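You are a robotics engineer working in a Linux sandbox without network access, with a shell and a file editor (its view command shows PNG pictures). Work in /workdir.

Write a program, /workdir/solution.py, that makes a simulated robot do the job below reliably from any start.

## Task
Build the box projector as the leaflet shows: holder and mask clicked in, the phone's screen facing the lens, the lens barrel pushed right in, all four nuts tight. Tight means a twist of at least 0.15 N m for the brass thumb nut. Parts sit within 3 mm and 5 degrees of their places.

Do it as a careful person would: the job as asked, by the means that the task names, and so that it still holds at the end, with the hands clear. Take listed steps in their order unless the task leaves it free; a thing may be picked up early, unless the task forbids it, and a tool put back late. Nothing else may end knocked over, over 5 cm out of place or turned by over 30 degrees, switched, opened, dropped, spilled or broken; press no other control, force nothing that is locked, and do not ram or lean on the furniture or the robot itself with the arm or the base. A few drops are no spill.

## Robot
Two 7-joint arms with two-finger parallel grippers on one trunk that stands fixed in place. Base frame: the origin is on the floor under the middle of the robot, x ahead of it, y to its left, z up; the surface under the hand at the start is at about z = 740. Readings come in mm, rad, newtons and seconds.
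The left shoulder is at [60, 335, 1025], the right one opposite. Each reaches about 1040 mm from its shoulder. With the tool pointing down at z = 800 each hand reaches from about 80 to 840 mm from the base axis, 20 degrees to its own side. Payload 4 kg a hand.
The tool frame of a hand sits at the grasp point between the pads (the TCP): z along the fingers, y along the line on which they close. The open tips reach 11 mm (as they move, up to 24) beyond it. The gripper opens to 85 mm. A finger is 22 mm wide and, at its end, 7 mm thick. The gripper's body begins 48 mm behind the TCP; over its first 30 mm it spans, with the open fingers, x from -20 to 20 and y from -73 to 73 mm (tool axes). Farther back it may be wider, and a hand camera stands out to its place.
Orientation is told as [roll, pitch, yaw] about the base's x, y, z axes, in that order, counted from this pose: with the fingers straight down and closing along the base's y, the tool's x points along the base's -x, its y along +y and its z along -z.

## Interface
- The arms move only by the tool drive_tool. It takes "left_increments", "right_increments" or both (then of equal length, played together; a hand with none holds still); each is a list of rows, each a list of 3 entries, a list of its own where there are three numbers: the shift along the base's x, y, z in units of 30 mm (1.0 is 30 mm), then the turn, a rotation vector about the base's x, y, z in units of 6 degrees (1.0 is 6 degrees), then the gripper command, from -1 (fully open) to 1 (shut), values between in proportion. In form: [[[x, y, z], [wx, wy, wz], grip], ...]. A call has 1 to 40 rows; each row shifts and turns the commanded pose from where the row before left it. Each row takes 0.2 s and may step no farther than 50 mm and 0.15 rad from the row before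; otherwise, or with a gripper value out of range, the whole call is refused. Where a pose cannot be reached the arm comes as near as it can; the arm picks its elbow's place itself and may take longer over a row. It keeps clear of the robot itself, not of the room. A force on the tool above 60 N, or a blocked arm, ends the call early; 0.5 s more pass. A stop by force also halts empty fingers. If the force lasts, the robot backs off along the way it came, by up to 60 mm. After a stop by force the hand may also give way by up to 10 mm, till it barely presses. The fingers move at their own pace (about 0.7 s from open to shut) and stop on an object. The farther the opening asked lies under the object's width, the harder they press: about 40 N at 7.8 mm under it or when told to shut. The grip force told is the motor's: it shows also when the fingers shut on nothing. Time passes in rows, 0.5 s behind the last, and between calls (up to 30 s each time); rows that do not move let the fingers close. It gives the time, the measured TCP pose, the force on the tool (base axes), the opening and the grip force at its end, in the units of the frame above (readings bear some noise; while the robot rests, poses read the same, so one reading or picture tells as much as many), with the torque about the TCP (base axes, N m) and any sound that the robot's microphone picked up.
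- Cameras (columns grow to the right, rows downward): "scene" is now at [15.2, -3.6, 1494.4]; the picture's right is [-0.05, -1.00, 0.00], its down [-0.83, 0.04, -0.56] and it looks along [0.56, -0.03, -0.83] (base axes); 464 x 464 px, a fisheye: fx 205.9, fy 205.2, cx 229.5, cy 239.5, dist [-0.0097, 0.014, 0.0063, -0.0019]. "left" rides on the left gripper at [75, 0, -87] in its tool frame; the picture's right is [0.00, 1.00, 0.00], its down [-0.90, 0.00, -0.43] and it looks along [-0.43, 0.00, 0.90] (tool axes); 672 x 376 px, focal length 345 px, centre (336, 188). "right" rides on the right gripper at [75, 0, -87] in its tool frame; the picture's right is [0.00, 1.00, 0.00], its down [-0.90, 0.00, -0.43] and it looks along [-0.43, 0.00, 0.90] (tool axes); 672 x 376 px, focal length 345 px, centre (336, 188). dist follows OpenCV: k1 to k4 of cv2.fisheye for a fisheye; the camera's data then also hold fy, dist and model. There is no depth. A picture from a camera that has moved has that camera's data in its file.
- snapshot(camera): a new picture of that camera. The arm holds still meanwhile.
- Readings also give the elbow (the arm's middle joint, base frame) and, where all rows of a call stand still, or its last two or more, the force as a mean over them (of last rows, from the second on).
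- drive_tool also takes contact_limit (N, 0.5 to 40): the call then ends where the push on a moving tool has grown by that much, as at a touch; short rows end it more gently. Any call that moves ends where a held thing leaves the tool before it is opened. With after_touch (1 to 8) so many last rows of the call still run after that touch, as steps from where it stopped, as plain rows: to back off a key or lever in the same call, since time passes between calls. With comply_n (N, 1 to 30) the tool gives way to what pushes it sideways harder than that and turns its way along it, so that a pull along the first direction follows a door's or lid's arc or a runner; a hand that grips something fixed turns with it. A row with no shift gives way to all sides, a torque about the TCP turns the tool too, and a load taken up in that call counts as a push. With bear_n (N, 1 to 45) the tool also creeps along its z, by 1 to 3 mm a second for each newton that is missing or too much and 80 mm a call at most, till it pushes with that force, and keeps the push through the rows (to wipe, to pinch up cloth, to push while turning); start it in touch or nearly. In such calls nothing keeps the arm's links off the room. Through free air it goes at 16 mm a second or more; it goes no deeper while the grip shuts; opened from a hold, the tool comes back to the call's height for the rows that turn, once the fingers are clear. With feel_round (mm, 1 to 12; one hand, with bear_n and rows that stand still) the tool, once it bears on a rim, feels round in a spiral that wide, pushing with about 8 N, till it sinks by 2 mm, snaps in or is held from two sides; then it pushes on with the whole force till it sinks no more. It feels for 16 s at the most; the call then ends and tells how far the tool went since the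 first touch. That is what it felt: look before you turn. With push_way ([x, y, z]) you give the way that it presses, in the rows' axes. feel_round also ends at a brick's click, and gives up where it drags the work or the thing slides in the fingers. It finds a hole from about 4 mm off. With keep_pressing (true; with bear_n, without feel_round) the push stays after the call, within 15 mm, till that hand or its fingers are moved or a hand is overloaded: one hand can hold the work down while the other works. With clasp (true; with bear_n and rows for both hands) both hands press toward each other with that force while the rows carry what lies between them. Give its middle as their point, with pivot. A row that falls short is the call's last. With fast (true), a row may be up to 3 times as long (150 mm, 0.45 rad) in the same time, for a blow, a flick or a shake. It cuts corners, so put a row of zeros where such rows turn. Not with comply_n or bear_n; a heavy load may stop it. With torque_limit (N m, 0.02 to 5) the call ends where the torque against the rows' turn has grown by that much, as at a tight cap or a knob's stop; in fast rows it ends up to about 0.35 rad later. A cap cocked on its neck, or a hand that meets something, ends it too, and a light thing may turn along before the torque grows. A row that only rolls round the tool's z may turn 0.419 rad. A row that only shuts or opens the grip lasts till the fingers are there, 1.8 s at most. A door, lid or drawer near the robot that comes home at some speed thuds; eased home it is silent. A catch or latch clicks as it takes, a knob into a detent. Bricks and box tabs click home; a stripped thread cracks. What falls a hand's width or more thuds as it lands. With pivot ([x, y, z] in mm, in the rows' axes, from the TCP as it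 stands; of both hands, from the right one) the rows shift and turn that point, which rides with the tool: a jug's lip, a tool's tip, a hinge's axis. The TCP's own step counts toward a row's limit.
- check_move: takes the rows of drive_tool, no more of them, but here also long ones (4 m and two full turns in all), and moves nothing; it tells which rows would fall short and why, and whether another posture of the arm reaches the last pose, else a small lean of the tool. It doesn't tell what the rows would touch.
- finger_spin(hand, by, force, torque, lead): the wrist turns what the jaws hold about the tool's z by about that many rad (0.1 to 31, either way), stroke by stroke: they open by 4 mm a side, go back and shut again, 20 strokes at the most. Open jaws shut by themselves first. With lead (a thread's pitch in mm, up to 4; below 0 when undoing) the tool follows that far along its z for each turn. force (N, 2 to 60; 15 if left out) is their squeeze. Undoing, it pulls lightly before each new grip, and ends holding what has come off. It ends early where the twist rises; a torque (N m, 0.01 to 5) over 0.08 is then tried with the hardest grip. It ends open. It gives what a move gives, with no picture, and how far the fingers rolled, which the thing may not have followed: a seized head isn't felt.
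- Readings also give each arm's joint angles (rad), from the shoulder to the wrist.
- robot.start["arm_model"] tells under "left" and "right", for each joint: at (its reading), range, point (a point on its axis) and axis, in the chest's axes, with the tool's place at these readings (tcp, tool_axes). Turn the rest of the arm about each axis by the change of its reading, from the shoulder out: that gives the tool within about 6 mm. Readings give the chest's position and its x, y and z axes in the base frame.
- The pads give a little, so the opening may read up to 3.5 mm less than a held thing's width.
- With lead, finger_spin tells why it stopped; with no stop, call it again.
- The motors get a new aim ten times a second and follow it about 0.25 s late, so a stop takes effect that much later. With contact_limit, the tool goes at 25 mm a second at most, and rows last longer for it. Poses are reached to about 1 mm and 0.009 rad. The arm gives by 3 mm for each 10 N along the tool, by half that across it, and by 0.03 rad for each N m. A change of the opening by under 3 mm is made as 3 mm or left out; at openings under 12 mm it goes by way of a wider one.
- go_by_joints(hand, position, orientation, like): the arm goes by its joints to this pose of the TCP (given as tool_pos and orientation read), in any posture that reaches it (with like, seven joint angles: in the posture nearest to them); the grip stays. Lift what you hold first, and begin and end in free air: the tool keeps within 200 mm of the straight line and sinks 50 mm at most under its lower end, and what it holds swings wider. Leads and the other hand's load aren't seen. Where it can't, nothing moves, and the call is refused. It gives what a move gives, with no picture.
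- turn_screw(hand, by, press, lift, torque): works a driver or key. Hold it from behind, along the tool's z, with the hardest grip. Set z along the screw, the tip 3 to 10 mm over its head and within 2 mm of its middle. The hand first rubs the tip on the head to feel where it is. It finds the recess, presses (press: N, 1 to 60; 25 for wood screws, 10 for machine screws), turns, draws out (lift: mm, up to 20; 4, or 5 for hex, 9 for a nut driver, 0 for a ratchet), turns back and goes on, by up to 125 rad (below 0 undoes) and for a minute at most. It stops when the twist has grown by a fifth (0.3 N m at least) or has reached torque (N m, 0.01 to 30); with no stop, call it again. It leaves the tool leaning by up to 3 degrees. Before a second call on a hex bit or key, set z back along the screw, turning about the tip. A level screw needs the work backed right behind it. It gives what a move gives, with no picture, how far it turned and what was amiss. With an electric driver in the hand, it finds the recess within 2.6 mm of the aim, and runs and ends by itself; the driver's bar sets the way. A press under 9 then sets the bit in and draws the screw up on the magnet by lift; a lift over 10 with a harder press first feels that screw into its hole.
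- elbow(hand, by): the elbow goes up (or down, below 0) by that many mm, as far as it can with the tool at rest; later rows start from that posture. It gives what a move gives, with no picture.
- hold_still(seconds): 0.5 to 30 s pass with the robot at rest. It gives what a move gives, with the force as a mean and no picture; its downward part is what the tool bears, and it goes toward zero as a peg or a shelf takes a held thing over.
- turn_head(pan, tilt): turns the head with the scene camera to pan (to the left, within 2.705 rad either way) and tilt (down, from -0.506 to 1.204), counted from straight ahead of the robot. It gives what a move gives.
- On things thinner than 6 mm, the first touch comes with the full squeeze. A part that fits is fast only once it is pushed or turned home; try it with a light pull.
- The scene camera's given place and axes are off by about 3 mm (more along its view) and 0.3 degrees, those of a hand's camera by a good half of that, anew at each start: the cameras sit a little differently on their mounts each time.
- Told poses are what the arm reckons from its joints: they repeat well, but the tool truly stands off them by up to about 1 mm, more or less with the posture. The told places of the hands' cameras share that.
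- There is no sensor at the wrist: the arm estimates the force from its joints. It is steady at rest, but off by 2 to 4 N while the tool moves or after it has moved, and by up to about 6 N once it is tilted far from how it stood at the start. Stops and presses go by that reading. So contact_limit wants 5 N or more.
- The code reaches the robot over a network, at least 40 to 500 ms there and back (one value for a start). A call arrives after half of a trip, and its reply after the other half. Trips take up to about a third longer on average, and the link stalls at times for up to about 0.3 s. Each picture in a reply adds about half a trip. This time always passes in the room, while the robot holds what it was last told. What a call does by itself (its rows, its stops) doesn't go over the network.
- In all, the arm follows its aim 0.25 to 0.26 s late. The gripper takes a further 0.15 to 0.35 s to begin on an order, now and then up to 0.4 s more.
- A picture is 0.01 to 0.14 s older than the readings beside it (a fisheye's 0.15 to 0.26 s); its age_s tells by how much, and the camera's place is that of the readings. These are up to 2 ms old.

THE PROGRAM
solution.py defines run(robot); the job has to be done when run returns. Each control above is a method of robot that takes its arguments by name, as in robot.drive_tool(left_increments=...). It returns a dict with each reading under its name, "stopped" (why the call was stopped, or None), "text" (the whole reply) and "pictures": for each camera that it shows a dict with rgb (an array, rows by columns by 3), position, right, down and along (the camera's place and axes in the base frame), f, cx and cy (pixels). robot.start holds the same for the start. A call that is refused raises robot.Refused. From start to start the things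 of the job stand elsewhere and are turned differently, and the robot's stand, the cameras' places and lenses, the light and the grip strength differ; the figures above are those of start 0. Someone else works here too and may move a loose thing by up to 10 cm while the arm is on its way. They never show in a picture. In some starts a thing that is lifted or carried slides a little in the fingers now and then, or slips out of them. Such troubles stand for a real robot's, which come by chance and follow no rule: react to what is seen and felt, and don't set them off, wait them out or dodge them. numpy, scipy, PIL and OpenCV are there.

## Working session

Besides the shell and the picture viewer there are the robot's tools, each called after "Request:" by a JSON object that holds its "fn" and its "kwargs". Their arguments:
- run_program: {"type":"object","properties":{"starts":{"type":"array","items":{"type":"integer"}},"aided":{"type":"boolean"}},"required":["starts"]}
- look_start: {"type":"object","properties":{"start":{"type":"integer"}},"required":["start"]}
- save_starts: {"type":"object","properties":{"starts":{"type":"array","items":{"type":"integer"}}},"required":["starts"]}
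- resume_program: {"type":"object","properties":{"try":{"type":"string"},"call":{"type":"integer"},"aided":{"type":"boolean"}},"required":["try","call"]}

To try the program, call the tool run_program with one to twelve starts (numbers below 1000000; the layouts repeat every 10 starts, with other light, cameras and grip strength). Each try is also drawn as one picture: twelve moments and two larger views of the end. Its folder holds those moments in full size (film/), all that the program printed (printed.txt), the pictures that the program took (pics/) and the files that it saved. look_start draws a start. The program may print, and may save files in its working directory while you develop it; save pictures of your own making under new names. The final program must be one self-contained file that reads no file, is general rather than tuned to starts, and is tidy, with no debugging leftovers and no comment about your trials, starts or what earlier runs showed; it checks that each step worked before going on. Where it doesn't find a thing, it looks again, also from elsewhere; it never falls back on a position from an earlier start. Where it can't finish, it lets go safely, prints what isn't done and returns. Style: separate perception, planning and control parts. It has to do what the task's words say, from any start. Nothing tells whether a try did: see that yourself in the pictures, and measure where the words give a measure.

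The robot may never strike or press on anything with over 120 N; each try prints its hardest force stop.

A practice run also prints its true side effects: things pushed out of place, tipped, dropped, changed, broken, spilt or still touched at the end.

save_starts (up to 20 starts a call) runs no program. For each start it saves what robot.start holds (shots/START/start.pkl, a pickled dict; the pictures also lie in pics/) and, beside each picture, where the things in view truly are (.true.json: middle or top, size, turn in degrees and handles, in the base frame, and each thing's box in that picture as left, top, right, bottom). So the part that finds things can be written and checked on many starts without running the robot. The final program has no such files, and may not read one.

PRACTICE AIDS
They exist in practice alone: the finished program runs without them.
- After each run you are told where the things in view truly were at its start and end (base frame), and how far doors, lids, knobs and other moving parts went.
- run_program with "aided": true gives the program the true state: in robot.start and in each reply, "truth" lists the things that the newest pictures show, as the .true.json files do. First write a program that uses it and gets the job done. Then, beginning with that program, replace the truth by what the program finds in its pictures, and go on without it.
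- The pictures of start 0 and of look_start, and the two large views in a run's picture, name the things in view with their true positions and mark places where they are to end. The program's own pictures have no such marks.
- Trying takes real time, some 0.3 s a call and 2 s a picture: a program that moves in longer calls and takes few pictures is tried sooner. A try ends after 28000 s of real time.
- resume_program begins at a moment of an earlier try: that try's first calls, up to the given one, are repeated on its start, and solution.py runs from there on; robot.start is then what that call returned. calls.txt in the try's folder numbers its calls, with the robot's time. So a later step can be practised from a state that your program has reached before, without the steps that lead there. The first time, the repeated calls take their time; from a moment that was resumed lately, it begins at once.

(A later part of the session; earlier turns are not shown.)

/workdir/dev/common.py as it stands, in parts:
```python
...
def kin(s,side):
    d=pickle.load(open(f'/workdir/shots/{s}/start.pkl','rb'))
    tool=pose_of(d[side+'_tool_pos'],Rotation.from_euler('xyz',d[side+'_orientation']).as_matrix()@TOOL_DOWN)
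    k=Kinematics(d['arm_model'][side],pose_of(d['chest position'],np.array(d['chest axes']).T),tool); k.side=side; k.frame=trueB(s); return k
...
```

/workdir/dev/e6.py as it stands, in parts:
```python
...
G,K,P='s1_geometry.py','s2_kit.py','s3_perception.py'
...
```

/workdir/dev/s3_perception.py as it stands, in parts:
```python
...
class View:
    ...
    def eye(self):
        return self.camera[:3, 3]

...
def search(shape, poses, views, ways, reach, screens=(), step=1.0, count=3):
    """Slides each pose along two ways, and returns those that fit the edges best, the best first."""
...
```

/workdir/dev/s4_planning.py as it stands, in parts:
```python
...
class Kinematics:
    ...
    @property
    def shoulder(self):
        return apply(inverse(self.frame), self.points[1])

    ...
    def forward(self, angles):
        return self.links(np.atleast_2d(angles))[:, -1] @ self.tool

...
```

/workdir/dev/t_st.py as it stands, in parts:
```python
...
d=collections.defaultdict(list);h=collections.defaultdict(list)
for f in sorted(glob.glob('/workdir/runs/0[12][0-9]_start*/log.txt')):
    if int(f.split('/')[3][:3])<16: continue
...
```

```bash
cd /workdir/dev; ./lg 021 154 | awk -F'[][]' '{split($2,a," "); if ((a[1]>=809 && a[1]<=824)) print}' | grep -v "\. look" | cut -c1-480; echo;  ./lg 021 144 | awk -F'[][]' '{split($2,a," "); if ((a[1]>=942 && a[1]<=949)) print}' | grep -v "\. look" | cut -c1-380
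```

```text
[809 1638 3414 326] anchor left [0.2 0.41 0.22 0. -0. 0.] q 1.00 37
[809 1638 3414 326] anchor right [0.02 0.02 0.01 -0. 0. -0.] q 1.00 65
[809 1638 3415 327] HOME nut [-2.25 -0.37 0.96 -4.2 3.12 0.02] q 0.58 176 TRUE-fit [1. 0. 5.] yaw 112.0 tilt 0
[809 1638 3415 327] . choose c022
[809 1638 3418 328] CARRY nut right [-206.09 -107.61 -9.1] -> [-98. -70. 88.] cost 13.5 24.5 
[810 1642 3419 328] . drive l [489.6, -42.9, 947.8] F [-0.9, -0.1, 0.5] T [-0.07, -0.15, 0.01] o 85.2 q [0.3 0.89 -0.98 1.15 0.71 1.44 0.41] 
[811 1646 3421 328] . go_by l dq 0.06 [379.3, 559.9, 1060.0] F [0.8, -0.7, -0.1] T [0.04, 0.18, 0.08] o 85.2 q [-1.04 0.25 -0.54 1.56 0.13 1.36 0.49] 
[812 1647 3421 328] . drive r [356.9, 50.5, 952.4] F [2.5, 0.2, 0.3] T [-0.39, 0.15, -0.08] o 48.4 q [0.71 0.71 -0.97 1.73 1.2 1.49 0.81] 
[813 1657 3426 328] . go_by r dq 0.05 [378.8, 262.2, 899.8] F [1.1, 1.0, 1.7] T [-0.17, 0.07, -0.1] o 48.4 q [1.18 1.02 -0.55 1.2 1.4 1.41 -2.18] 
[814 1658 3427 328] . drive r {'contact_limit': 10} [378.5, 262.1, 873.9] F [0.7, 1.1, 1.3] T [-0.44, 0.08, -0.16] o 48.4 q [1.19 1.05 -0.53 1.21 1.41 1.38 -2.22] ['right hand out of reach, approached as far as the arm can: row 3 (row 3: the arm would meet the other arm; short by 7.0 mm and 0.0 rad)']
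[814 1658 3427 328] TROUBLE the hand met something over the nut
[816 1661 3429 328] . drive r [378.5, 262.2, 873.9] F [0.6, 0.9, 1.3] T [-0.42, 0.09, -0.14] o 48.4 q [1.19 1.05 -0.53 1.21 1.41 1.38 -2.22] ['right hand out of reach, approached as far as the arm can: row 1 (row 1: the arm would meet the other arm; short by 12.0 mm and 0.0 rad)']
[817 1662 3430 328] . drive r [378.5, 262.1, 873.9] F [0.7, 1.0, 1.4] T [-0.43, 0.1, -0.15] o 48.4 q [1.19 1.05 -0.53 1.21 1.41 1.38 -2.22] ['right hand out of reach, approached as far as the arm can: row 1 (row 1: the arm would meet the other arm; short by 12.0 mm and 0.0 rad)']
[818 1663 3431 328] . drive r [378.5, 262.2, 873.9] F [0.6, 0.8, 1.2] T [-0.42, 0.08, -0.13] o 85.2 q [1.19 1.05 -0.53 1.21 1.41 1.38 -2.22] 
[819 1668 3433 328] . go_by r dq 0.02 [584.4, -266.1, 968.4] F [2.5, -0.3, 0.1] T [0.04, 0.2, -0.31] o 85.2 q [0.04 0.66 -0.58 1.39 0.79 1.37 -0.88] 
[820 1673 3436 328] . go_by r dq 0.03 [379.7, -559.9, 1060.4] F [1.4, 0.4, -0.2] T [0.02, 0.05, 0.13] o 85.2 q [-1.06 0.25 -0.57 1.56 0.14 1.36 0.48] 
[820 1673 3436 328] . choose c023
[820 1673 3437 329] CARRY nut right [-206.09 -107.61 -9.1] -> [-98. -70. 88.] cost 19.5 24.5 
[821 1675 3438 329] . drive r [379.9, -559.7, 1060.4] F [1.5, 0.3, -0.4] T [0.04, 0.05, 0.13] o 48.4 q [-1.06 0.26 -0.57 1.56 0.14 1.37 0.48] 
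[822 1680 3440 329] . go_by r dq 0.00 [581.8, -264.5, 979.4] F [3.9, 0.3, 0.6] T [-0.11, 0.46, -0.11] o 48.4 q [0.05 0.64 -0.59 1.38 0.79 1.4 -0.86] 
[823 1685 3442 329] . go_by r dq 0.06 [378.5, 262.7, 899.9] F [1.1, 0.7, 1.1] T [-0.25, -0.07, 0.0] o 48.4 q [1.19 1.02 -0.54 1.19 1.39 1.41 -2.17] 
[824 1687 3443 329] . drive r {'contact_limit': 10} [378.7, 262.5, 873.8] F [0.3, 1.1, 1.6] T [-0.35, 0.31, 0.02] o 48.4 q [1.2 1.06 -0.52 1.2 1.41 1.39 -2.22] ['right hand out of reach, approached as far as the arm can: row 3 (row 3: the arm would meet the other arm; short by 7.0 mm and 0.0 rad)']
[824 1687 3443 329] TROUBLE the hand met something over the nut

[942 1876 3893 613] anchor left [0.14 -0.38 0.46 0. -0. 0.12] q 1.00 37
[942 1876 3893 613] anchor right [0. 0.03 -0.02 -0. -0. -0.] q 1.00 65
[942 1876 3893 613] HOME nut [-1.83 0.21 0.35 -0.39 -0.04 0.] q 0.48 163 TRUE-fit [-0. 0. 5.] yaw -66.0 tilt 0
[942 1876 3893 613] . choose c025
[942 1876 3894 614] CARRY nut right [-206.3 -107.24 -8.95] -> [-98. -70. 88.] cost 15.3 24.5 
[943 1878 3895 614] . drive l [487.8, -41.6, 946.4] F [-0.5, -0.8, 0.6] T [0.21, -0.07, -0.14] o 85.2 q [0.32 0.89 -0.96 1.13 0.7 1.47 0.41] 
[944 1883 3897 614] . go_by l dq 0.07 [379.9, 560.1, 1059.9] F [-0.3, 0.1, 0.4] T [0.15, -0.04, 0.0] o 85.2 q [-1.03 0.25 -0.53 1.56 0.13 1.36 0.49] 
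[945 1884 3898 614] . drive r [356.1, 52.3, 951.8] F [1.3, -2.5, 1.6] T [0.37, 0.23, 0.11] o 48.5 q [0.72 0.72 -0.96 1.73 1.2 1.49 0.81] 
[945 1884 3899 614] TROUBLE no free way for the arm
[947 1887 3901 614] . drive r [356.1, 52.3, 951.8] F [1.2, -2.6, 1.7] T [0.38, 0.21, 0.13] o 85.2 q [0.72 0.72 -0.96 1.73 1.2 1.49 0.81] 
[948 1893 3904 614] . go_by r dq 0.07 [379.9, -560.3, 1059.9] F [2.0, 0.9, 0.3] T [-0.19, 0.31, -0.1] o 85.2 q [-1.04 0.25 -0.53 1.56 0.13 1.36 0.5] 
[948 1893 3904 614] . choose c026
[948 1893 3905 615] CARRY nut right [-206.3 -107.24 -8.95] -> [-98. -70. 88.] cost 20.6 24.5 
[949 1894 3906 615] . drive r [380.1, -560.1, 1060.1] F [1.9, 0.8, 0.3] T [-0.17, 0.28, -0.1] o 48.5 q [-1.04 0.25 -0.53 1.56 0.13 1.36 0.5] 
[949 1894 3906 615] TROUBLE no free way for the arm
```

```bash
cd /workdir/dev; cat > t_s6.py <<'E'
from common import *
import glob,re
A={s:kin(4,{'l':'left','r':'right'}[s]) for s in 'lr'}
for a in A.values(): a.frame=np.eye(4)
print([a.points[:2] for a in A.values()])
rows=[]
for f in sorted(glob.glob('/workdir/runs/0[12][0-9]_start*/log.txt')):
    if int(f.split('/')[3][:3])<16: continue
    for l in open(f):
        m=re.search(r'\. (drive|go_by) ([lr]) .* q \[(.*?)\](.*)',l)
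        if m: rows.append((m[2],np.array(m[3].split(),float),m[4],f.split('/')[3]))
        if 'REFUSED' in l: print(f.split('/')[3],l[:260].strip())
for s,o in ('lr','rl'):
    rs=[r for r in rows if r[0]==s]; q=np.array([r[1] for r in rs]); P=A[s].forward(q); W=P[:,:3,3]-309.6*P[:,:3,2]
    d=np.linalg.norm(W-A[o].shoulder,axis=1); t=np.linalg.norm(W[:,:2],axis=1)
    seen=set()
    for name,v in (('shoulder',d),('trunk',t)):
        n=0
        for k in np.argsort(v):
            key=(name,rs[k][3],round(v[k]/15),bool(rs[k][2].strip()))
            if key in seen: continue
            seen.add(key); n+=1
            print(s,name,'%.0f'%v[k],W[k].round(),rs[k][3],rs[k][2][60:150])
            if n>(11 if s=='r' and name=='shoulder' else 3): break
print(collections.Counter(re.sub(r'[\d.]+','',r[2])[:150] for r in rows if 'out of reach' in r[2]))
E
OMP_NUM_THREADS=1 python t_s6.py
```

```text
[array([[  59.87,  330.02,  896.4 ],
       [  58.47,  335.22, 1024.8 ]]), array([[  60.13, -329.98,  896.4 ],
       [  57.33, -334.58, 1024.8 ]])]
016_start114 [306 522 1907 327] REFUSED go_by_joints was refused: it found no way there; nothing moved [ 0.26  1.12 -0.54  0.47  0.13  1.42 -2.04] [ 0.09  0.84 -0.77  1.01  0.54  1.3  -0.06]
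016_start118 [127 350 1670 373] REFUSED go_by_joints was refused: it found no way there; nothing moved [ 1.02  0.83 -0.54  1.77  1.62  1.35 -2.44] [ 0.78  1.12 -0.6   0.65  1.03  1.27  1.91]
019_start134 [133 342 595 95] REFUSED go_by_joints was refused: it found no way there; nothing moved [ 0.7   0.72 -0.96  1.95  1.46  1.39 -2.37] [ 0.73  0.79 -1.    1.98  1.49  1.45  0.67]
019_start138 [99 265 478 67] REFUSED go_by_joints was refused: it found no way there; nothing moved [ 1.03  0.89 -0.56  1.67  1.62  1.4  -2.4 ] [ 0.78  1.12 -0.6   0.65  1.03  1.27  1.91]
019_start141 [366 741 1071 111] REFUSED go_by_joints was refused: it found no way there; nothing moved [ 1.16  1.29 -0.54  0.85  1.96  1.02 -1.79] [ 0.9   1.06 -0.6   0.71  1.03  1.34  1.77]
020_start208 [101 263 977 164] REFUSED go_by_joints was refused: it found no way there; nothing moved [ 1.03  0.88 -0.56  1.67  1.61  1.39 -2.39] [ 0.78  1.12 -0.6   0.65  1.03  1.26  1.91]
020_start218 [101 274 889 128] REFUSED go_by_joints was refused: it found no way there; nothing moved [ 1.05  0.89 -0.55  1.67  1.61  1.41 -2.41] [ 0.78  1.12 -0.6   0.65  1.03  1.26  1.91]
021_start144 [177 487 2000 470] REFUSED go_by_joints was refused: it found no way there; nothing moved [-0.46  0.54 -1.21  2.2  -0.03  0.22  0.38] [-0.58  1.51 -1.4   2.19  1.96  0.1  -0.34]
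021_start144 [198 540 2051 475] REFUSED go_by_joints was refused: it found no way there; nothing moved [ 0.69  0.71 -0.95  1.94  1.45  1.38 -2.36] [ 0.73  0.79 -1.    1.98  1.49  1.45  0.68]
021_start145 [151 381 1359 199] REFUSED go_by_joints was refused: it found no way there; nothing moved [ 1.04  0.88 -0.56  1.68  1.61  1.4  -2.4 ] [ 0.78  1.12 -0.6   0.65  1.03  1.26  1.91]
021_start148 [101 255 1210 187] REFUSED go_by_joints was refused: it found no way there; nothing moved [ 1.03  0.88 -0.56  1.67  1.61  1.39 -2.39] [ 0.78  1.12 -0.6   0.65  1.03  1.27  1.91]
l shoulder 269 [ 207. -185. 1192.] 018_start122 
l shoulder 271 [ 206. -186. 1196.] 020_start202 
l shoulder 271 [ 206. -186. 1196.] 021_start142 
l shoulder 271 [ 206. -186. 1196.] 016_start112 
l trunk 72 [  71.    9. 1133.] 019_start139 
l trunk 104 [  99.  -30. 1248.] 016_start114 
l trunk 106 [ 101.  -32. 1246.] 020_start204 
l trunk 106 [ 101.  -32. 1246.] 021_start144 
r shoulder 111 [ 136.  268. 1067.] 021_start154 : row 3 (row 3: the arm would meet the other arm; short by 7.0 mm and 0.0 rad)']
r shoulder 113 [ 137.  268. 1070.] 021_start154 
r shoulder 113 [ 137.  268. 1070.] 021_start154 : row 1 (row 1: the arm would meet the other arm; short by 12.0 mm and 0.0 rad)']
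r shoulder 116 [ 164.  291. 1012.] 019_start141 
r shoulder 128 [ 141.  269. 1097.] 021_start154 
r shoulder 155 [ 212.  321. 1010.] 019_start141 
r shoulder 165 [160. 291. 903.] 019_start141 
r shoulder 165 [ 182.  228. 1048.] 020_start204 
r shoulder 173 [ 185.  219. 1044.] 020_start204 
r shoulder 180 [  33.  158. 1048.] 016_start118 
r shoulder 184 [  92.  156. 1046.] 021_start148 
r shoulder 186 [  90.  153. 1047.] 020_start218 
r trunk 63 [  34.   53. 1116.] 019_start134 
r trunk 63 [  36.   53. 1118.] 021_start144 
r trunk 95 [  84.  -44. 1245.] 016_start112 
r trunk 99 [  85.   52. 1043.] 021_start144 
Counter({" ['right hand out of reach, approached as far as the arm can: row  (row : the arm would meet the other arm; short by  mm and  rad)']": 24, " ['left hand out of reach, approached as far as the arm can: row  (row : joint  at its end ( is at the shoulder); short by  mm and  rad)']": 8, " ['left hand out of reach, approached as far as the arm can: row  (row : the arm would meet the other arm; short by  mm and  rad)']": 1})
```

```bash
cd /workdir/runs; grep -H "out of reach" 01[6-9]*/log.txt 02*/log.txt | grep -v "021_start154" | cut -c1-330; cd /workdir/dev; diff <(cat old/c10/s?_*.py) <(cat s?_*.py) | head -70
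```

```text
016_start111/log.txt:[34 91 75 4] view skipped [ -0.    -4.56 191.61] out of reach
016_start113/log.txt:[33 88 70 2] view skipped [ -0.    -4.56 191.61] out of reach
016_start113/log.txt:[633 1268 2871 710]   . drive l {'contact_limit': 10} [674.4, 10.8, 890.2] F [0.2, 1.8, -0.2] T [-0.23, 0.13, -0.22] o 24.4 q [ 0.47  1.32 -0.19  0.03  0.17  1.86 -0.21] ['left hand out of reach, approached as far as the arm can: row 6 (row 6: joint 4 at its end (1 is at the shoulder); short by 5.0 mm and 0.
016_start113/log.txt:[637 1271 2875 710]   . drive l {'contact_limit': 10} [676.1, 9.3, 886.6] F [0.2, 0.0, -0.2] T [-0.04, 0.08, 0.0] o 24.4 q [ 0.47  1.33 -0.19  0.03  0.17  1.85 -0.21] ['left hand out of reach, approached as far as the arm can: row 2 (row 2: joint 4 at its end (1 is at the shoulder); short by 6.0 mm and 0.0 r
016_start113/log.txt:[659 1290 2903 712]   . drive l {'contact_limit': 10} [676.4, 9.8, 883.6] F [0.4, 1.2, -1.5] T [-0.3, 0.34, 0.08] o 24.4 q [ 0.46  1.32 -0.17  0.05  0.14  1.84 -0.21] ['left hand out of reach, approached as far as the arm can: row 1 (row 1: joint 4 at its end (1 is at the shoulder); short by 5.0 mm and 0.017
016_start113/log.txt:[667 1296 2912 712]   . drive l {'contact_limit': 10} [676.3, 9.3, 883.7] F [1.1, 2.0, 0.0] T [-0.4, 0.31, -0.17] o 24.4 q [ 0.47  1.33 -0.16  0.03  0.14  1.84 -0.22] ['left hand out of reach, approached as far as the arm can: row 1 (row 1: joint 4 at its end (1 is at the shoulder); short by 4.0 mm and 0.017
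016_start113/log.txt:[677 1306 2931 713]   . drive l {'contact_limit': 10} [676.0, 9.2, 884.4] F [-0.7, 0.3, -1.1] T [-0.11, 0.12, -0.13] o 24.4 q [ 0.47  1.32 -0.15  0.05  0.12  1.84 -0.21] ['left hand out of reach, approached as far as the arm can: row 1 (row 1: joint 4 at its end (1 is at the shoulder); short by 3.0 mm and 0.
016_start113/log.txt:[685 1312 2940 714]   . drive l {'contact_limit': 10} [676.2, 8.4, 883.9] F [0.6, 1.4, -1.8] T [-0.2, 0.4, -0.11] o 24.4 q [ 0.47  1.33 -0.15  0.04  0.12  1.84 -0.21] ['left hand out of reach, approached as far as the arm can: row 1 (row 1: joint 4 at its end (1 is at the shoulder); short by 5.0 mm and 0.017
016_start113/log.txt:[689 1315 2944 714]   . drive l {'contact_limit': 10} [676.3, 8.5, 882.8] F [0.3, 1.3, -1.3] T [-0.15, 0.32, -0.05] o 24.4 q [ 0.47  1.33 -0.15  0.04  0.12  1.84 -0.21] ['left hand out of reach, approached as far as the arm can: row 1 (row 1: joint 4 at its end (1 is at the shoulder); short by 4.0 mm and 0.0
016_start113/log.txt:[690 1316 2946 714]   . drive l  [676.3, 8.4, 881.5] F [0.1, 0.5, -1.8] T [0.04, 0.21, -0.12] o 24.4 q [ 0.47  1.33 -0.15  0.04  0.12  1.84 -0.21] ['left hand out of reach, approached as far as the arm can: row 2 (row 2: joint 4 at its end (1 is at the shoulder); short by 4.0 mm and 0.017 rad)']
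016_start115/log.txt:[35 93 76 4] view skipped [ -0.    -4.56 191.61] out of reach
016_start116/log.txt:[15 40 37 3] view skipped [ -0.    -4.56 191.61] out of reach
016_start116/log.txt:[29 81 69 4] view skipped [ -0.    -4.56 191.61] out of reach
016_start117/log.txt:[31 92 76 4] view skipped [ -0.    -4.56 191.61] out of reach
016_start118/log.txt:[35 90 73 3] view skipped [ -0.    -4.56 191.61] out of reach
017_start1/log.txt:[35 92 49 2] view skipped [ -0.    -4.56 191.61] out of reach
017_start3/log.txt:[33 85 47 3] view skipped [ -0.    -4.56 191.61] out of reach
017_start4/log.txt:[32 92 50 3] view skipped [ -0.    -4.56 191.61] out of reach
017_start5/log.txt:[34 94 51 3] view skipped [ -0.    -4.56 191.61] out of reach
017_start5/log.txt:[201 446 252 13] view skipped [-69.32  61.63 239.5 ] out of reach
017_start5/log.txt:[201 446 252 13] view skipped [ 20.68  -2.6  201.96] out of reach
017_start6/log.txt:[15 39 24 2] view skipped [ -0.    -4.56 191.61] out of reach
017_start6/log.txt:[29 75 44 2] view skipped [ -0.    -4.56 191.61] out of reach
017_start7/log.txt:[31 100 52 3] view skipped [ -0.    -4.56 191.61] out of reach
017_start8/log.txt:[34 89 50 3] view skipped [ -0.    -4.56 191.61] out of reach
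018_start121/log.txt:[34 88 46 3] view skipped [ -0.    -4.56 191.61] out of reach
018_start123/log.txt:[33 93 48 3] view skipped [ -0.    -4.56 191.61] out of reach
019_start131/log.txt:[35 104 83 3] view skipped [ -0.    -4.56 191.61] out of reach
019_start133/log.txt:[33 98 82 3] view skipped [ -0.    -4.56 191.61] out of reach
019_start135/log.txt:[35 91 77 4] view skipped [ -0.    -4.56 191.61] out of reach
019_start136/log.txt:[15 35 32 2] view skipped [ -0.    -4.56 191.61] out of reach
019_start136/log.txt:[29 71 62 3] view skipped [ -0.    -4.56 191.61] out of reach
019_start137/log.txt:[31 87 69 3] view skipped [ -0.    -4.56 191.61] out of reach
019_start137/log.txt:[519 1067 1654 166]   . drive l  [541.1, 32.3, 943.1] F [-1.1, 0.0, -0.8] T [0.16, -0.09, -0.25] o 20.1 q [ 0.57  1.08 -0.66  0.67  0.87  1.96  0.67] ['left hand out of reach, approached as far as the arm can: row 6 (row 6: the arm would meet the other arm; short by 12.0 mm and 0.0 rad)']
019_start138/log.txt:[34 94 76 4] view skipped [ -0.    -4.56 191.61] out of reach
019_start141/log.txt:[34 88 72 3] view skipped [ -0.    -4.56 191.61] out of reach
020_start201/log.txt:[34 91 85 3] view skipped [ -0.    -4.56 191.61] out of reach
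020_start203/log.txt:[33 85 77 2] view skipped [ -0.    -4.56 191.61] out of reach
020_start205/log.txt:[36 118 98 4] view skipped [ -0.    -4.56 191.61] out of reach
020_start206/log.txt:[15 38 33 2] view skipped [ -0.    -4.56 191.61] out of reach
020_start206/log.txt:[29 77 66 2] view skipped [ -0.    -4.56 191.61] out of reach
020_start207/log.txt:[31 93 79 4] view skipped [ -0.    -4.56 191.61] out of reach
020_start208/log.txt:[35 94 83 3] view skipped [ -0.    -4.56 191.61] out of reach
020_start217/log.txt:[31 87 91 3] view skipped [ -0.    -4.56 191.61] out of reach
020_start218/log.txt:[35 105 104 3] view skipped [ -0.    -4.56 191.61] out of reach
021_start143/log.txt:[33 99 85 7] view skipped [ -0.    -4.56 191.61] out of reach
021_start145/log.txt:[34 91 84 6] view skipped [ -0.    -4.56 191.61] out of reach
021_start146/log.txt:[15 38 34 4] view skipped [ -0.    -4.56 191.61] out of reach
021_start146/log.txt:[29 76 70 5] view skipped [ -0.    -4.56 191.61] out of reach
021_start147/log.txt:[31 91 80 9] view skipped [ -0.    -4.56 191.61] out of reach
021_start148/log.txt:[35 92 83 6] view skipped [ -0.    -4.56 191.61] out of reach
021_start151/log.txt:[34 96 88 7] view skipped [ -0.    -4.56 191.61] out of reach
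021_start155/log.txt:[36 109 96 5] view skipped [ -0.    -4.56 191.61] out of reach
1073a1074,1081
> def best_attitude(kind, place, views, screens, random):
>     """The fit of a small part, whose outline tells little, from trying it in all attitudes in the nearest views."""
>     near = sorted((view for view in views if view.shows(place[None], screens)[0]), key=lambda view: np.linalg.norm(view.eye - place))
>     attitudes = (Rotation.create_group("I") * Rotation.random(random_state=random)).as_matrix()
>     fits = [settle(kind, pose_of(place, axes), near[:6] or views, screens) for axes in attitudes]
>     return settle(kind, max(fits, key=lambda fit: fit.quality).pose, views, screens)
> 
> 
1075a1084,1085
>     if 0.3 < fit.quality < 0.68 and np.ptp(kind.shape.corners, axis=0).max() < 30:
>         fit = max(fit, best_attitude(kind, fit.pose[:3, 3], views, screens, random), key=lambda fit: fit.quality)
1475c1485
<     def drawn_back(share, up, inward):
---
>     def drawn_back(share, straight, up, inward):
1477,1479c1487,1490
<         pose = arm.forward(angles)[0]
<         shift = up * Z + inward * unit((arm.shoulder - pose[:3, 3]) * (1, 1, 0))
<         return arm.solve(shifted(pose, shift)[None], angles[None])[0]
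---
>         pose, first, last = arm.forward(np.array([angles, start, end]))
>         place = (first + share * (last - first) if straight else pose)[:3, 3]
>         place = place + up * Z + inward * unit((arm.shoulder - place) * (1, 1, 0))
>         return arm.solve(pose_of(place, pose[:3, :3])[None], angles[None])[0]
1490,1491c1501,1503
<     for shares, detour in [((), ()), *itertools.product(((0.5,), (0.25, 0.75), (0,), (1,), (0, 0.5, 1)), detours)]:
<         stops = [start, *(drawn_back(share, *detour) for share in shares), end]
---
>     bowed = itertools.product([False], ((0.5,), (0.25, 0.75), (0,), (1,), (0, 0.5, 1)), detours)
>     for straight, shares, detour in [(False, (), ()), *bowed, *itertools.product([True], (np.arange(1, 4) / 4, np.arange(9) / 8), detours)]:
>         stops = [start, *(drawn_back(share, straight, *detour) for share in shares), end]
1978a1991,1992
>                 if fit.quality < 0.62:
>                     workplace.lose(part)
2270a2285,2287
>         if not isinstance(trouble, Gone):
>             with contextlib.suppress(Trouble):
>                 self.workplace.park(arm)
```

```bash
cd /workdir/dev; ./lg 021 155 | awk -F'[][]' '{split($2,a," "); if ((a[1]>=503 && a[1]<=565)) print}' | grep -v "\. look" | grep -v "climbed\|fits\|rack" | sed 's/ T \[.*\] o / o /; s/ q \[[^]]*\]//' | cut -c1-250; cat x_state.py
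```

```text
[503 1096 2648 272] detected lens panel [97.94 6.22 96.56] [-0.01 -0.2 0.98] q 0.76 1002
[503 1096 2648 272] . choose c013
[503 1096 2649 273] CARRY lens panel left [97.94 6.22 96.56] -> [98. 0. 38.] cost 5.4 14 
[504 1110 2658 273] . go_by r dq 0.05 [379.5, -560.4, 1059.8] F [0.3, 0.2, 0.0] o 85.2 
[505 1112 2659 273] . drive l [379.9, 560.1, 1059.6] F [-1.2, -1.3, -1.7] o 38.4 
[506 1116 2662 273] . go_by l dq 0.02 [627.6, 56.6, 968.5] F [-0.5, -0.6, -1.5] o 38.4 
[507 1117 2662 273] . drive l {'contact_limit': 10} [627.6, 56.6, 968.8] F [-0.5, -0.8, -1.7] o 38.4 
[509 1119 2664 273] approach lens panel [0.6 -1.85 0.6 -0.06 -0.49 -0.08] q 0.66 228 TRUE-fit [-0.5 0.6 0.8] yaw -180.0 tilt 12
[510 1122 2667 273] . drive l {'contact_limit': 10} [622.4, 57.2, 927.0] F [-0.7, -0.7, -1.4] o 38.4 
[512 1123 2670 274] approach lens panel [0.58 -1.92 0.73 -0.08 -0.41 -0.04] q 0.66 417 TRUE-fit [-0.5 0.7 0.7] yaw -180.0 tilt 12
[513 1126 2673 274] . drive l {'contact_limit': 8.0} [622.1, 57.4, 899.6] F [-0.6, -1.4, -2.6] o 38.4 
[514 1128 2677 274] . drive l [622.1, 57.3, 899.5] F [-0.8, -1.5, -2.8] o 14.0 
[514 1128 2677 274] watch [222.67 -0. 190.61] -7.016709298534876e-15
[515 1135 2707 274] . go_by r dq 0.06 [607.7, -67.8, 953.4] F [-1.3, 0.0, -0.1] o 85.2 
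[516 1137 2715 275] . drive l {'contact_limit': 10} [621.6, 57.2, 899.8] F [-0.9, -1.6, -2.8] o 14.0 ['stopped in row 6 (left hand): the force on the tool changed ']
[516 1137 2715 275] slide to -9.0 at [0.55 4.76 59.43 -10.32 0.07 -0.09] F [-0.9, -1.6, -2.8]
[520 1141 2739 275] anchor left [0.16 -0.43 -0.2 -0. 0. 0.04] q 1.00 112
[520 1141 2739 275] anchor right [1.67 2.01 0.37 0. 0.07 -0.04] q 0.94 138
[520 1141 2739 275] sight lens panel slid [-0.41 -0.36 -0.24 -0.56 0.82 -0.18] off [-0.13 4.67 59.51 -11. 0.79 0.07] q 0.83 365 TRUE-fit [0.1 0.3 0.5] yaw -180.0 tilt 11
[520 1141 2740 275] RETRY
[521 1144 2750 275] . drive l {'contact_limit': 15} [622.4, 57.2, 925.4] F [0.2, -1.3, -6.0] o 14.0 
[524 1145 2761 275] anchor left [-0.52 0.44 -0.31 0. 0. 0.53] q 0.48 124
[524 1145 2761 275] anchor right [2.49 1.5 -0.8 0.06 -0. 0.97] q 0.79 148
[524 1145 2763 278] sight lens panel slid [-0.4 -3.23 2.13 -0.32 -0.06 -0.17] off [0.24 2.13 86.83 -11.26 -0.26 0.] q 0.57 392 TRUE-fit [-8.2 0.9 -0.8] yaw -180.0 tilt 11
[525 1150 2772 278] . drive l {'contact_limit': 10} [612.0, 57.1, 924.2] F [-0.7, -1.4, 1.6] o 14.0 
[528 1151 2782 278] anchor left [0.01 0.95 4.84 0.01 -0.03 1.23] q 0.55 118
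[528 1151 2782 278] anchor right [0.24 -0.27 0.1 0.02 0. 0.24] q 0.91 95
[528 1151 2786 281] sight lens panel slid [0.07 2.22 4.89 -2.39 -0.22 0.09] off [0.1 -0.72 84.42 -2.59 -0.12 -0.84] q 0.64 344 TRUE-fit [-9.1 2.7 -0.4] yaw -180.0 tilt 3
[529 1156 2807 281] . drive l {'contact_limit': 10} [611.0, 57.2, 922.9] F [0.2, -0.8, 3.8] o 14.0 
[532 1158 2817 281] anchor left [-0.95 -0.1 0.33 0. -0. 0.01] q 0.53 106
[532 1158 2817 281] anchor right [0.08 -0.09 0.19 0. 0.01 0.01] q 0.91 95
[532 1158 2819 283] sight lens panel slid [-0.35 -1.18 1.19 -3.22 0.5 0.14] off [0.69 -1.73 84.21 -3.12 0.72 -0.21] q 0.60 339 TRUE-fit [-9.7 1.7 -1.2] yaw -179.0 tilt 3
[533 1162 2829 283] . drive l {'contact_limit': 10} [611.7, 58.1, 920.1] F [-0.5, -0.4, 4.1] o 14.0 
[536 1163 2840 283] anchor left [0. -0.01 0.43 0. -0. 0.14] q 0.52 104
[536 1163 2840 283] anchor right [-0. -0.09 0.06 0. 0. -0.02] q 0.91 95
[536 1163 2842 286] sight lens panel slid [-0.51 -1.13 1.1 -3.93 0.86 -0.03] off [-0.09 -0.72 82.22 -4.31 0.32 0.01] q 0.58 379 TRUE-fit [-9.9 1.7 -1.2] yaw -179.0 tilt 5
[537 1167 2856 286] . drive l {'contact_limit': 10} [609.7, 58.6, 919.5] F [0.2, -0.1, 3.3] o 14.0 
[538 1168 2859 286] . drive l [610.7, 58.6, 918.0] F [1.0, -0.2, 4.0] o 14.0 
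[539 1170 2865 286] . drive l {'contact_limit': 10} [612.7, 59.1, 913.1] F [3.5, -0.3, 5.6] o 14.0 
[539 1170 2865 286] slide to 72 at [-0.62 3.42 75.42 0.74 0.06 -0.13] F [3.5, -0.3, 5.6]
[539 1170 2865 286] RETRY
[540 1172 2871 286] . drive l {'contact_limit': 15} [611.9, 59.0, 917.6] F [0.3, 0.5, -2.0] o 14.0 
[543 1173 2876 286] anchor left [-2.38 -0.2 -0.16 -0. 0. 0.17] q 0.18 54
[543 1173 2876 286] anchor right [0.04 -0.18 -0.03 -0.01 0. -0.06] q 0.91 95
[543 1173 2879 289] sight lens panel slid [-0.49 -4.21 2.17 -11.29 0.83 -0.1] off [-0.84 -1.31 81.8 -10.27 0.39 -0.24] q 0.57 364 TRUE-fit [-9.2 2.3 -0.8] yaw -179.0 tilt 10
[544 1178 2889 289] . drive l {'contact_limit': 10} [607.8, 56.9, 919.6] F [1.3, 1.8, 2.3] o 14.0 
[547 1180 2900 289] anchor left [-3.28 0.16 -0.04 0. 0. -0.02] q 0.21 38
[547 1180 2900 289] anchor right [-0. 0.13 0.05 -0. 0. -0.02] q 0.91 95
[547 1180 2903 291] sight lens panel slid [-0.26 0.13 -0.12 -2.47 0.76 -0.1] off [1.95 -0.06 84.43 -2.6 -0.32 -0.45] q 0.49 365 TRUE-fit [-9.9 2.1 -0.4] yaw -179.0 tilt 3
[548 1184 2920 291] . drive l {'contact_limit': 10} [607.5, 56.8, 917.5] F [1.3, 1.2, 3.2] o 14.0 
[551 1186 2934 291] anchor left [0.89 0.37 0.18 -0. 0. -0.1] q 0.15 55
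[551 1186 2934 291] anchor right [0.05 -0.06 0.07 -0. 0. -0.] q 0.91 95
[551 1186 2936 294] sight lens panel slid [-0.38 -1.59 1.2 -5.19 0.77 -0.05] off [1.93 -0.56 83.84 -4.8 -0.22 -0.01] q 0.50 350 TRUE-fit [-9.9 1.6 -0.8] yaw -179.0 tilt 4
[552 1190 2952 294] . drive l {'contact_limit': 10} [606.0, 57.5, 915.5] F [2.5, 2.7, 4.0] o 14.0 
[555 1192 2963 294] anchor left [0. 0. 0. 0. 0. 0.] q 0.00 14
[555 1192 2963 294] anchor right [-0.06 -0.17 -0.14 -0.01 -0. -0.03] q 0.91 95
[555 1192 2965 296] sight lens panel slid [-0.49 -0.21 0.53 -5.16 0.87 -0.07] off [1.02 -0.03 82.72 -5.15 0.12 -0.1] q 0.52 342 TRUE-fit [-10. 0. -0.7] yaw -179.0 tilt 4
[556 1196 2984 296] . drive l {'contact_limit': 10} [603.4, 57.9, 914.5] F [1.8, 1.4, 3.7] o 14.0 
[557 1197 2989 296] . drive l [604.2, 57.9, 912.1] F [3.1, 0.7, 5.1] o 14.0 
[558 1199 2994 296] . drive l {'contact_limit': 10} [605.3, 58.5, 905.8] F [4.1, 1.0, 5.9] o 14.0 
[558 1199 2994 296] slide to 72 at [-0.2 2.34 74.04 0.13 -0.21 0.18] F [4.1, 1.0, 5.9]
[561 1200 3001 296] anchor left [0. 0. 0. 0. 0. 0.] q 0.00 8
[561 1200 3001 296] anchor right [0.53 -0.8 0.15 -0.01 -0. -0.23] q 0.83 113
[561 1200 3003 298] sight lens panel slid [-0.53 -5.38 3.33 -12.88 0.84 -0.26] off [0.01 -3.5 76.55 -12.86 -0.13 -0.05] q 0.58 332 TRUE-fit [-11. 1.5 -1.6] yaw -179.0 tilt 12
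[561 1200 3003 298] RETRY
[562 1204 3012 298] . drive l {'contact_limit': 15} [603.7, 59.2, 908.7] F [-0.2, 0.7, -2.0] o 14.0 
[565 1206 3015 298] anchor left [0. 0. 0. 0. 0. 0.] q 0.00 6
[565 1206 3016 298] anchor right [0.18 0.06 0.12 -0.01 0. -0.11] q 0.91 95
[565 1206 3019 301] sight lens panel slid [-0.46 -0.23 0.41 0.03 0.85 -0.15] off [-0.97 -4.77 80.56 -13.01 0.08 -0.02] q 0.56 331 TRUE-fit [-11. 1.8 -1.6] yaw -179.0 tilt 13
STATE = {'left': ([[0.0006, -0.90313, -0.42937, 72.48187], [1.0, 0.00162, -0.00201, 0.60996], [0.00251, -0.42937, 0.90313, -85.33248], [0.0, 0.0, 0.0, 1.0]], [[-0.00071, 1.0, -0.00036, 560.58915], [-1.0, -0.00071, 0.00014, 55.30102], [0.00014, 0.00036, 1.0, 761.11167], [0.0, 0.0, 0.0, 1.0]]), 'right': ([[-0.00036, -0.90274, -0.43018, 73.73426], [1.0, 0.00095, -0.00283, 1.76469], [0.00296, -0.43018, 0.90274, -86.02618], [0.0, 0.0, 0.0, 1.0]], [[-0.00246, 0.99999, 0.00308, 560.97158], [-1.0, -0.00245, -0.00107, 54.53818], [-0.00106, -0.00308, 0.99999, 761.19488], [0.0, 0.0, 0.0, 1.0]])}
def resumed(robot, placed):
    robot.start = pickle.load(open("/workdir/shots/0/start.pkl", "rb"))
    lab = Lab(robot); lab.load(STATE); lab.L.wait(.5)
    for a in (lab.L, lab.R): a.aim = a.told; a.grip = 1 - 2 * min(a.opening / 85, 1)
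    steps = leaflet_steps()
    for n, k in placed.items(): lab.parts[n][1] = steps[k].pose
    return lab, steps
```

```bash
cd /workdir/dev; wc -l s1_geometry.py s2_kit.py s3_perception.py s4_planning.py s5_control.py s6_job.py 2>/dev/null || ls; cat build.py; cat ed.py
```

```text
   266 s1_geometry.py
   283 s2_kit.py
   588 s3_perception.py
   418 s4_planning.py
   162 s5_control.py
   613 s6_job.py
  2330 total
import sys,re
final='final' in sys.argv
job=[a for a in sys.argv[1:] if a.endswith('.py')] or ['s6_job.py']
src=open('/workdir/dev/s1_geometry.py').read()
if not final: src+=open('/workdir/dev/devlog.py').read()
for f in ['s2_kit.py','s3_perception.py','s4_planning.py','s5_control.py']+job: src+=open('/workdir/dev/'+f).read()
if final: src=''.join(l for l in src.splitlines(True) if '#DEV' not in l)
compile(src,'solution.py','exec')
open('/workdir/solution.py','w').write(src)
print(len(src.splitlines()),'lines')
def sub(f,a,b,n=1):
    s=open('/workdir/dev/'+f).read(); assert a in s,(f,a); open('/workdir/dev/'+f,'w').write(s.replace(a,b,n))
def cut(f,start,end,new):
    s=open('/workdir/dev/'+f).read(); a=s.index(start); b=s.index(end,a) if end else len(s); open('/workdir/dev/'+f,'w').write(s[:a]+new+s[b:])
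```

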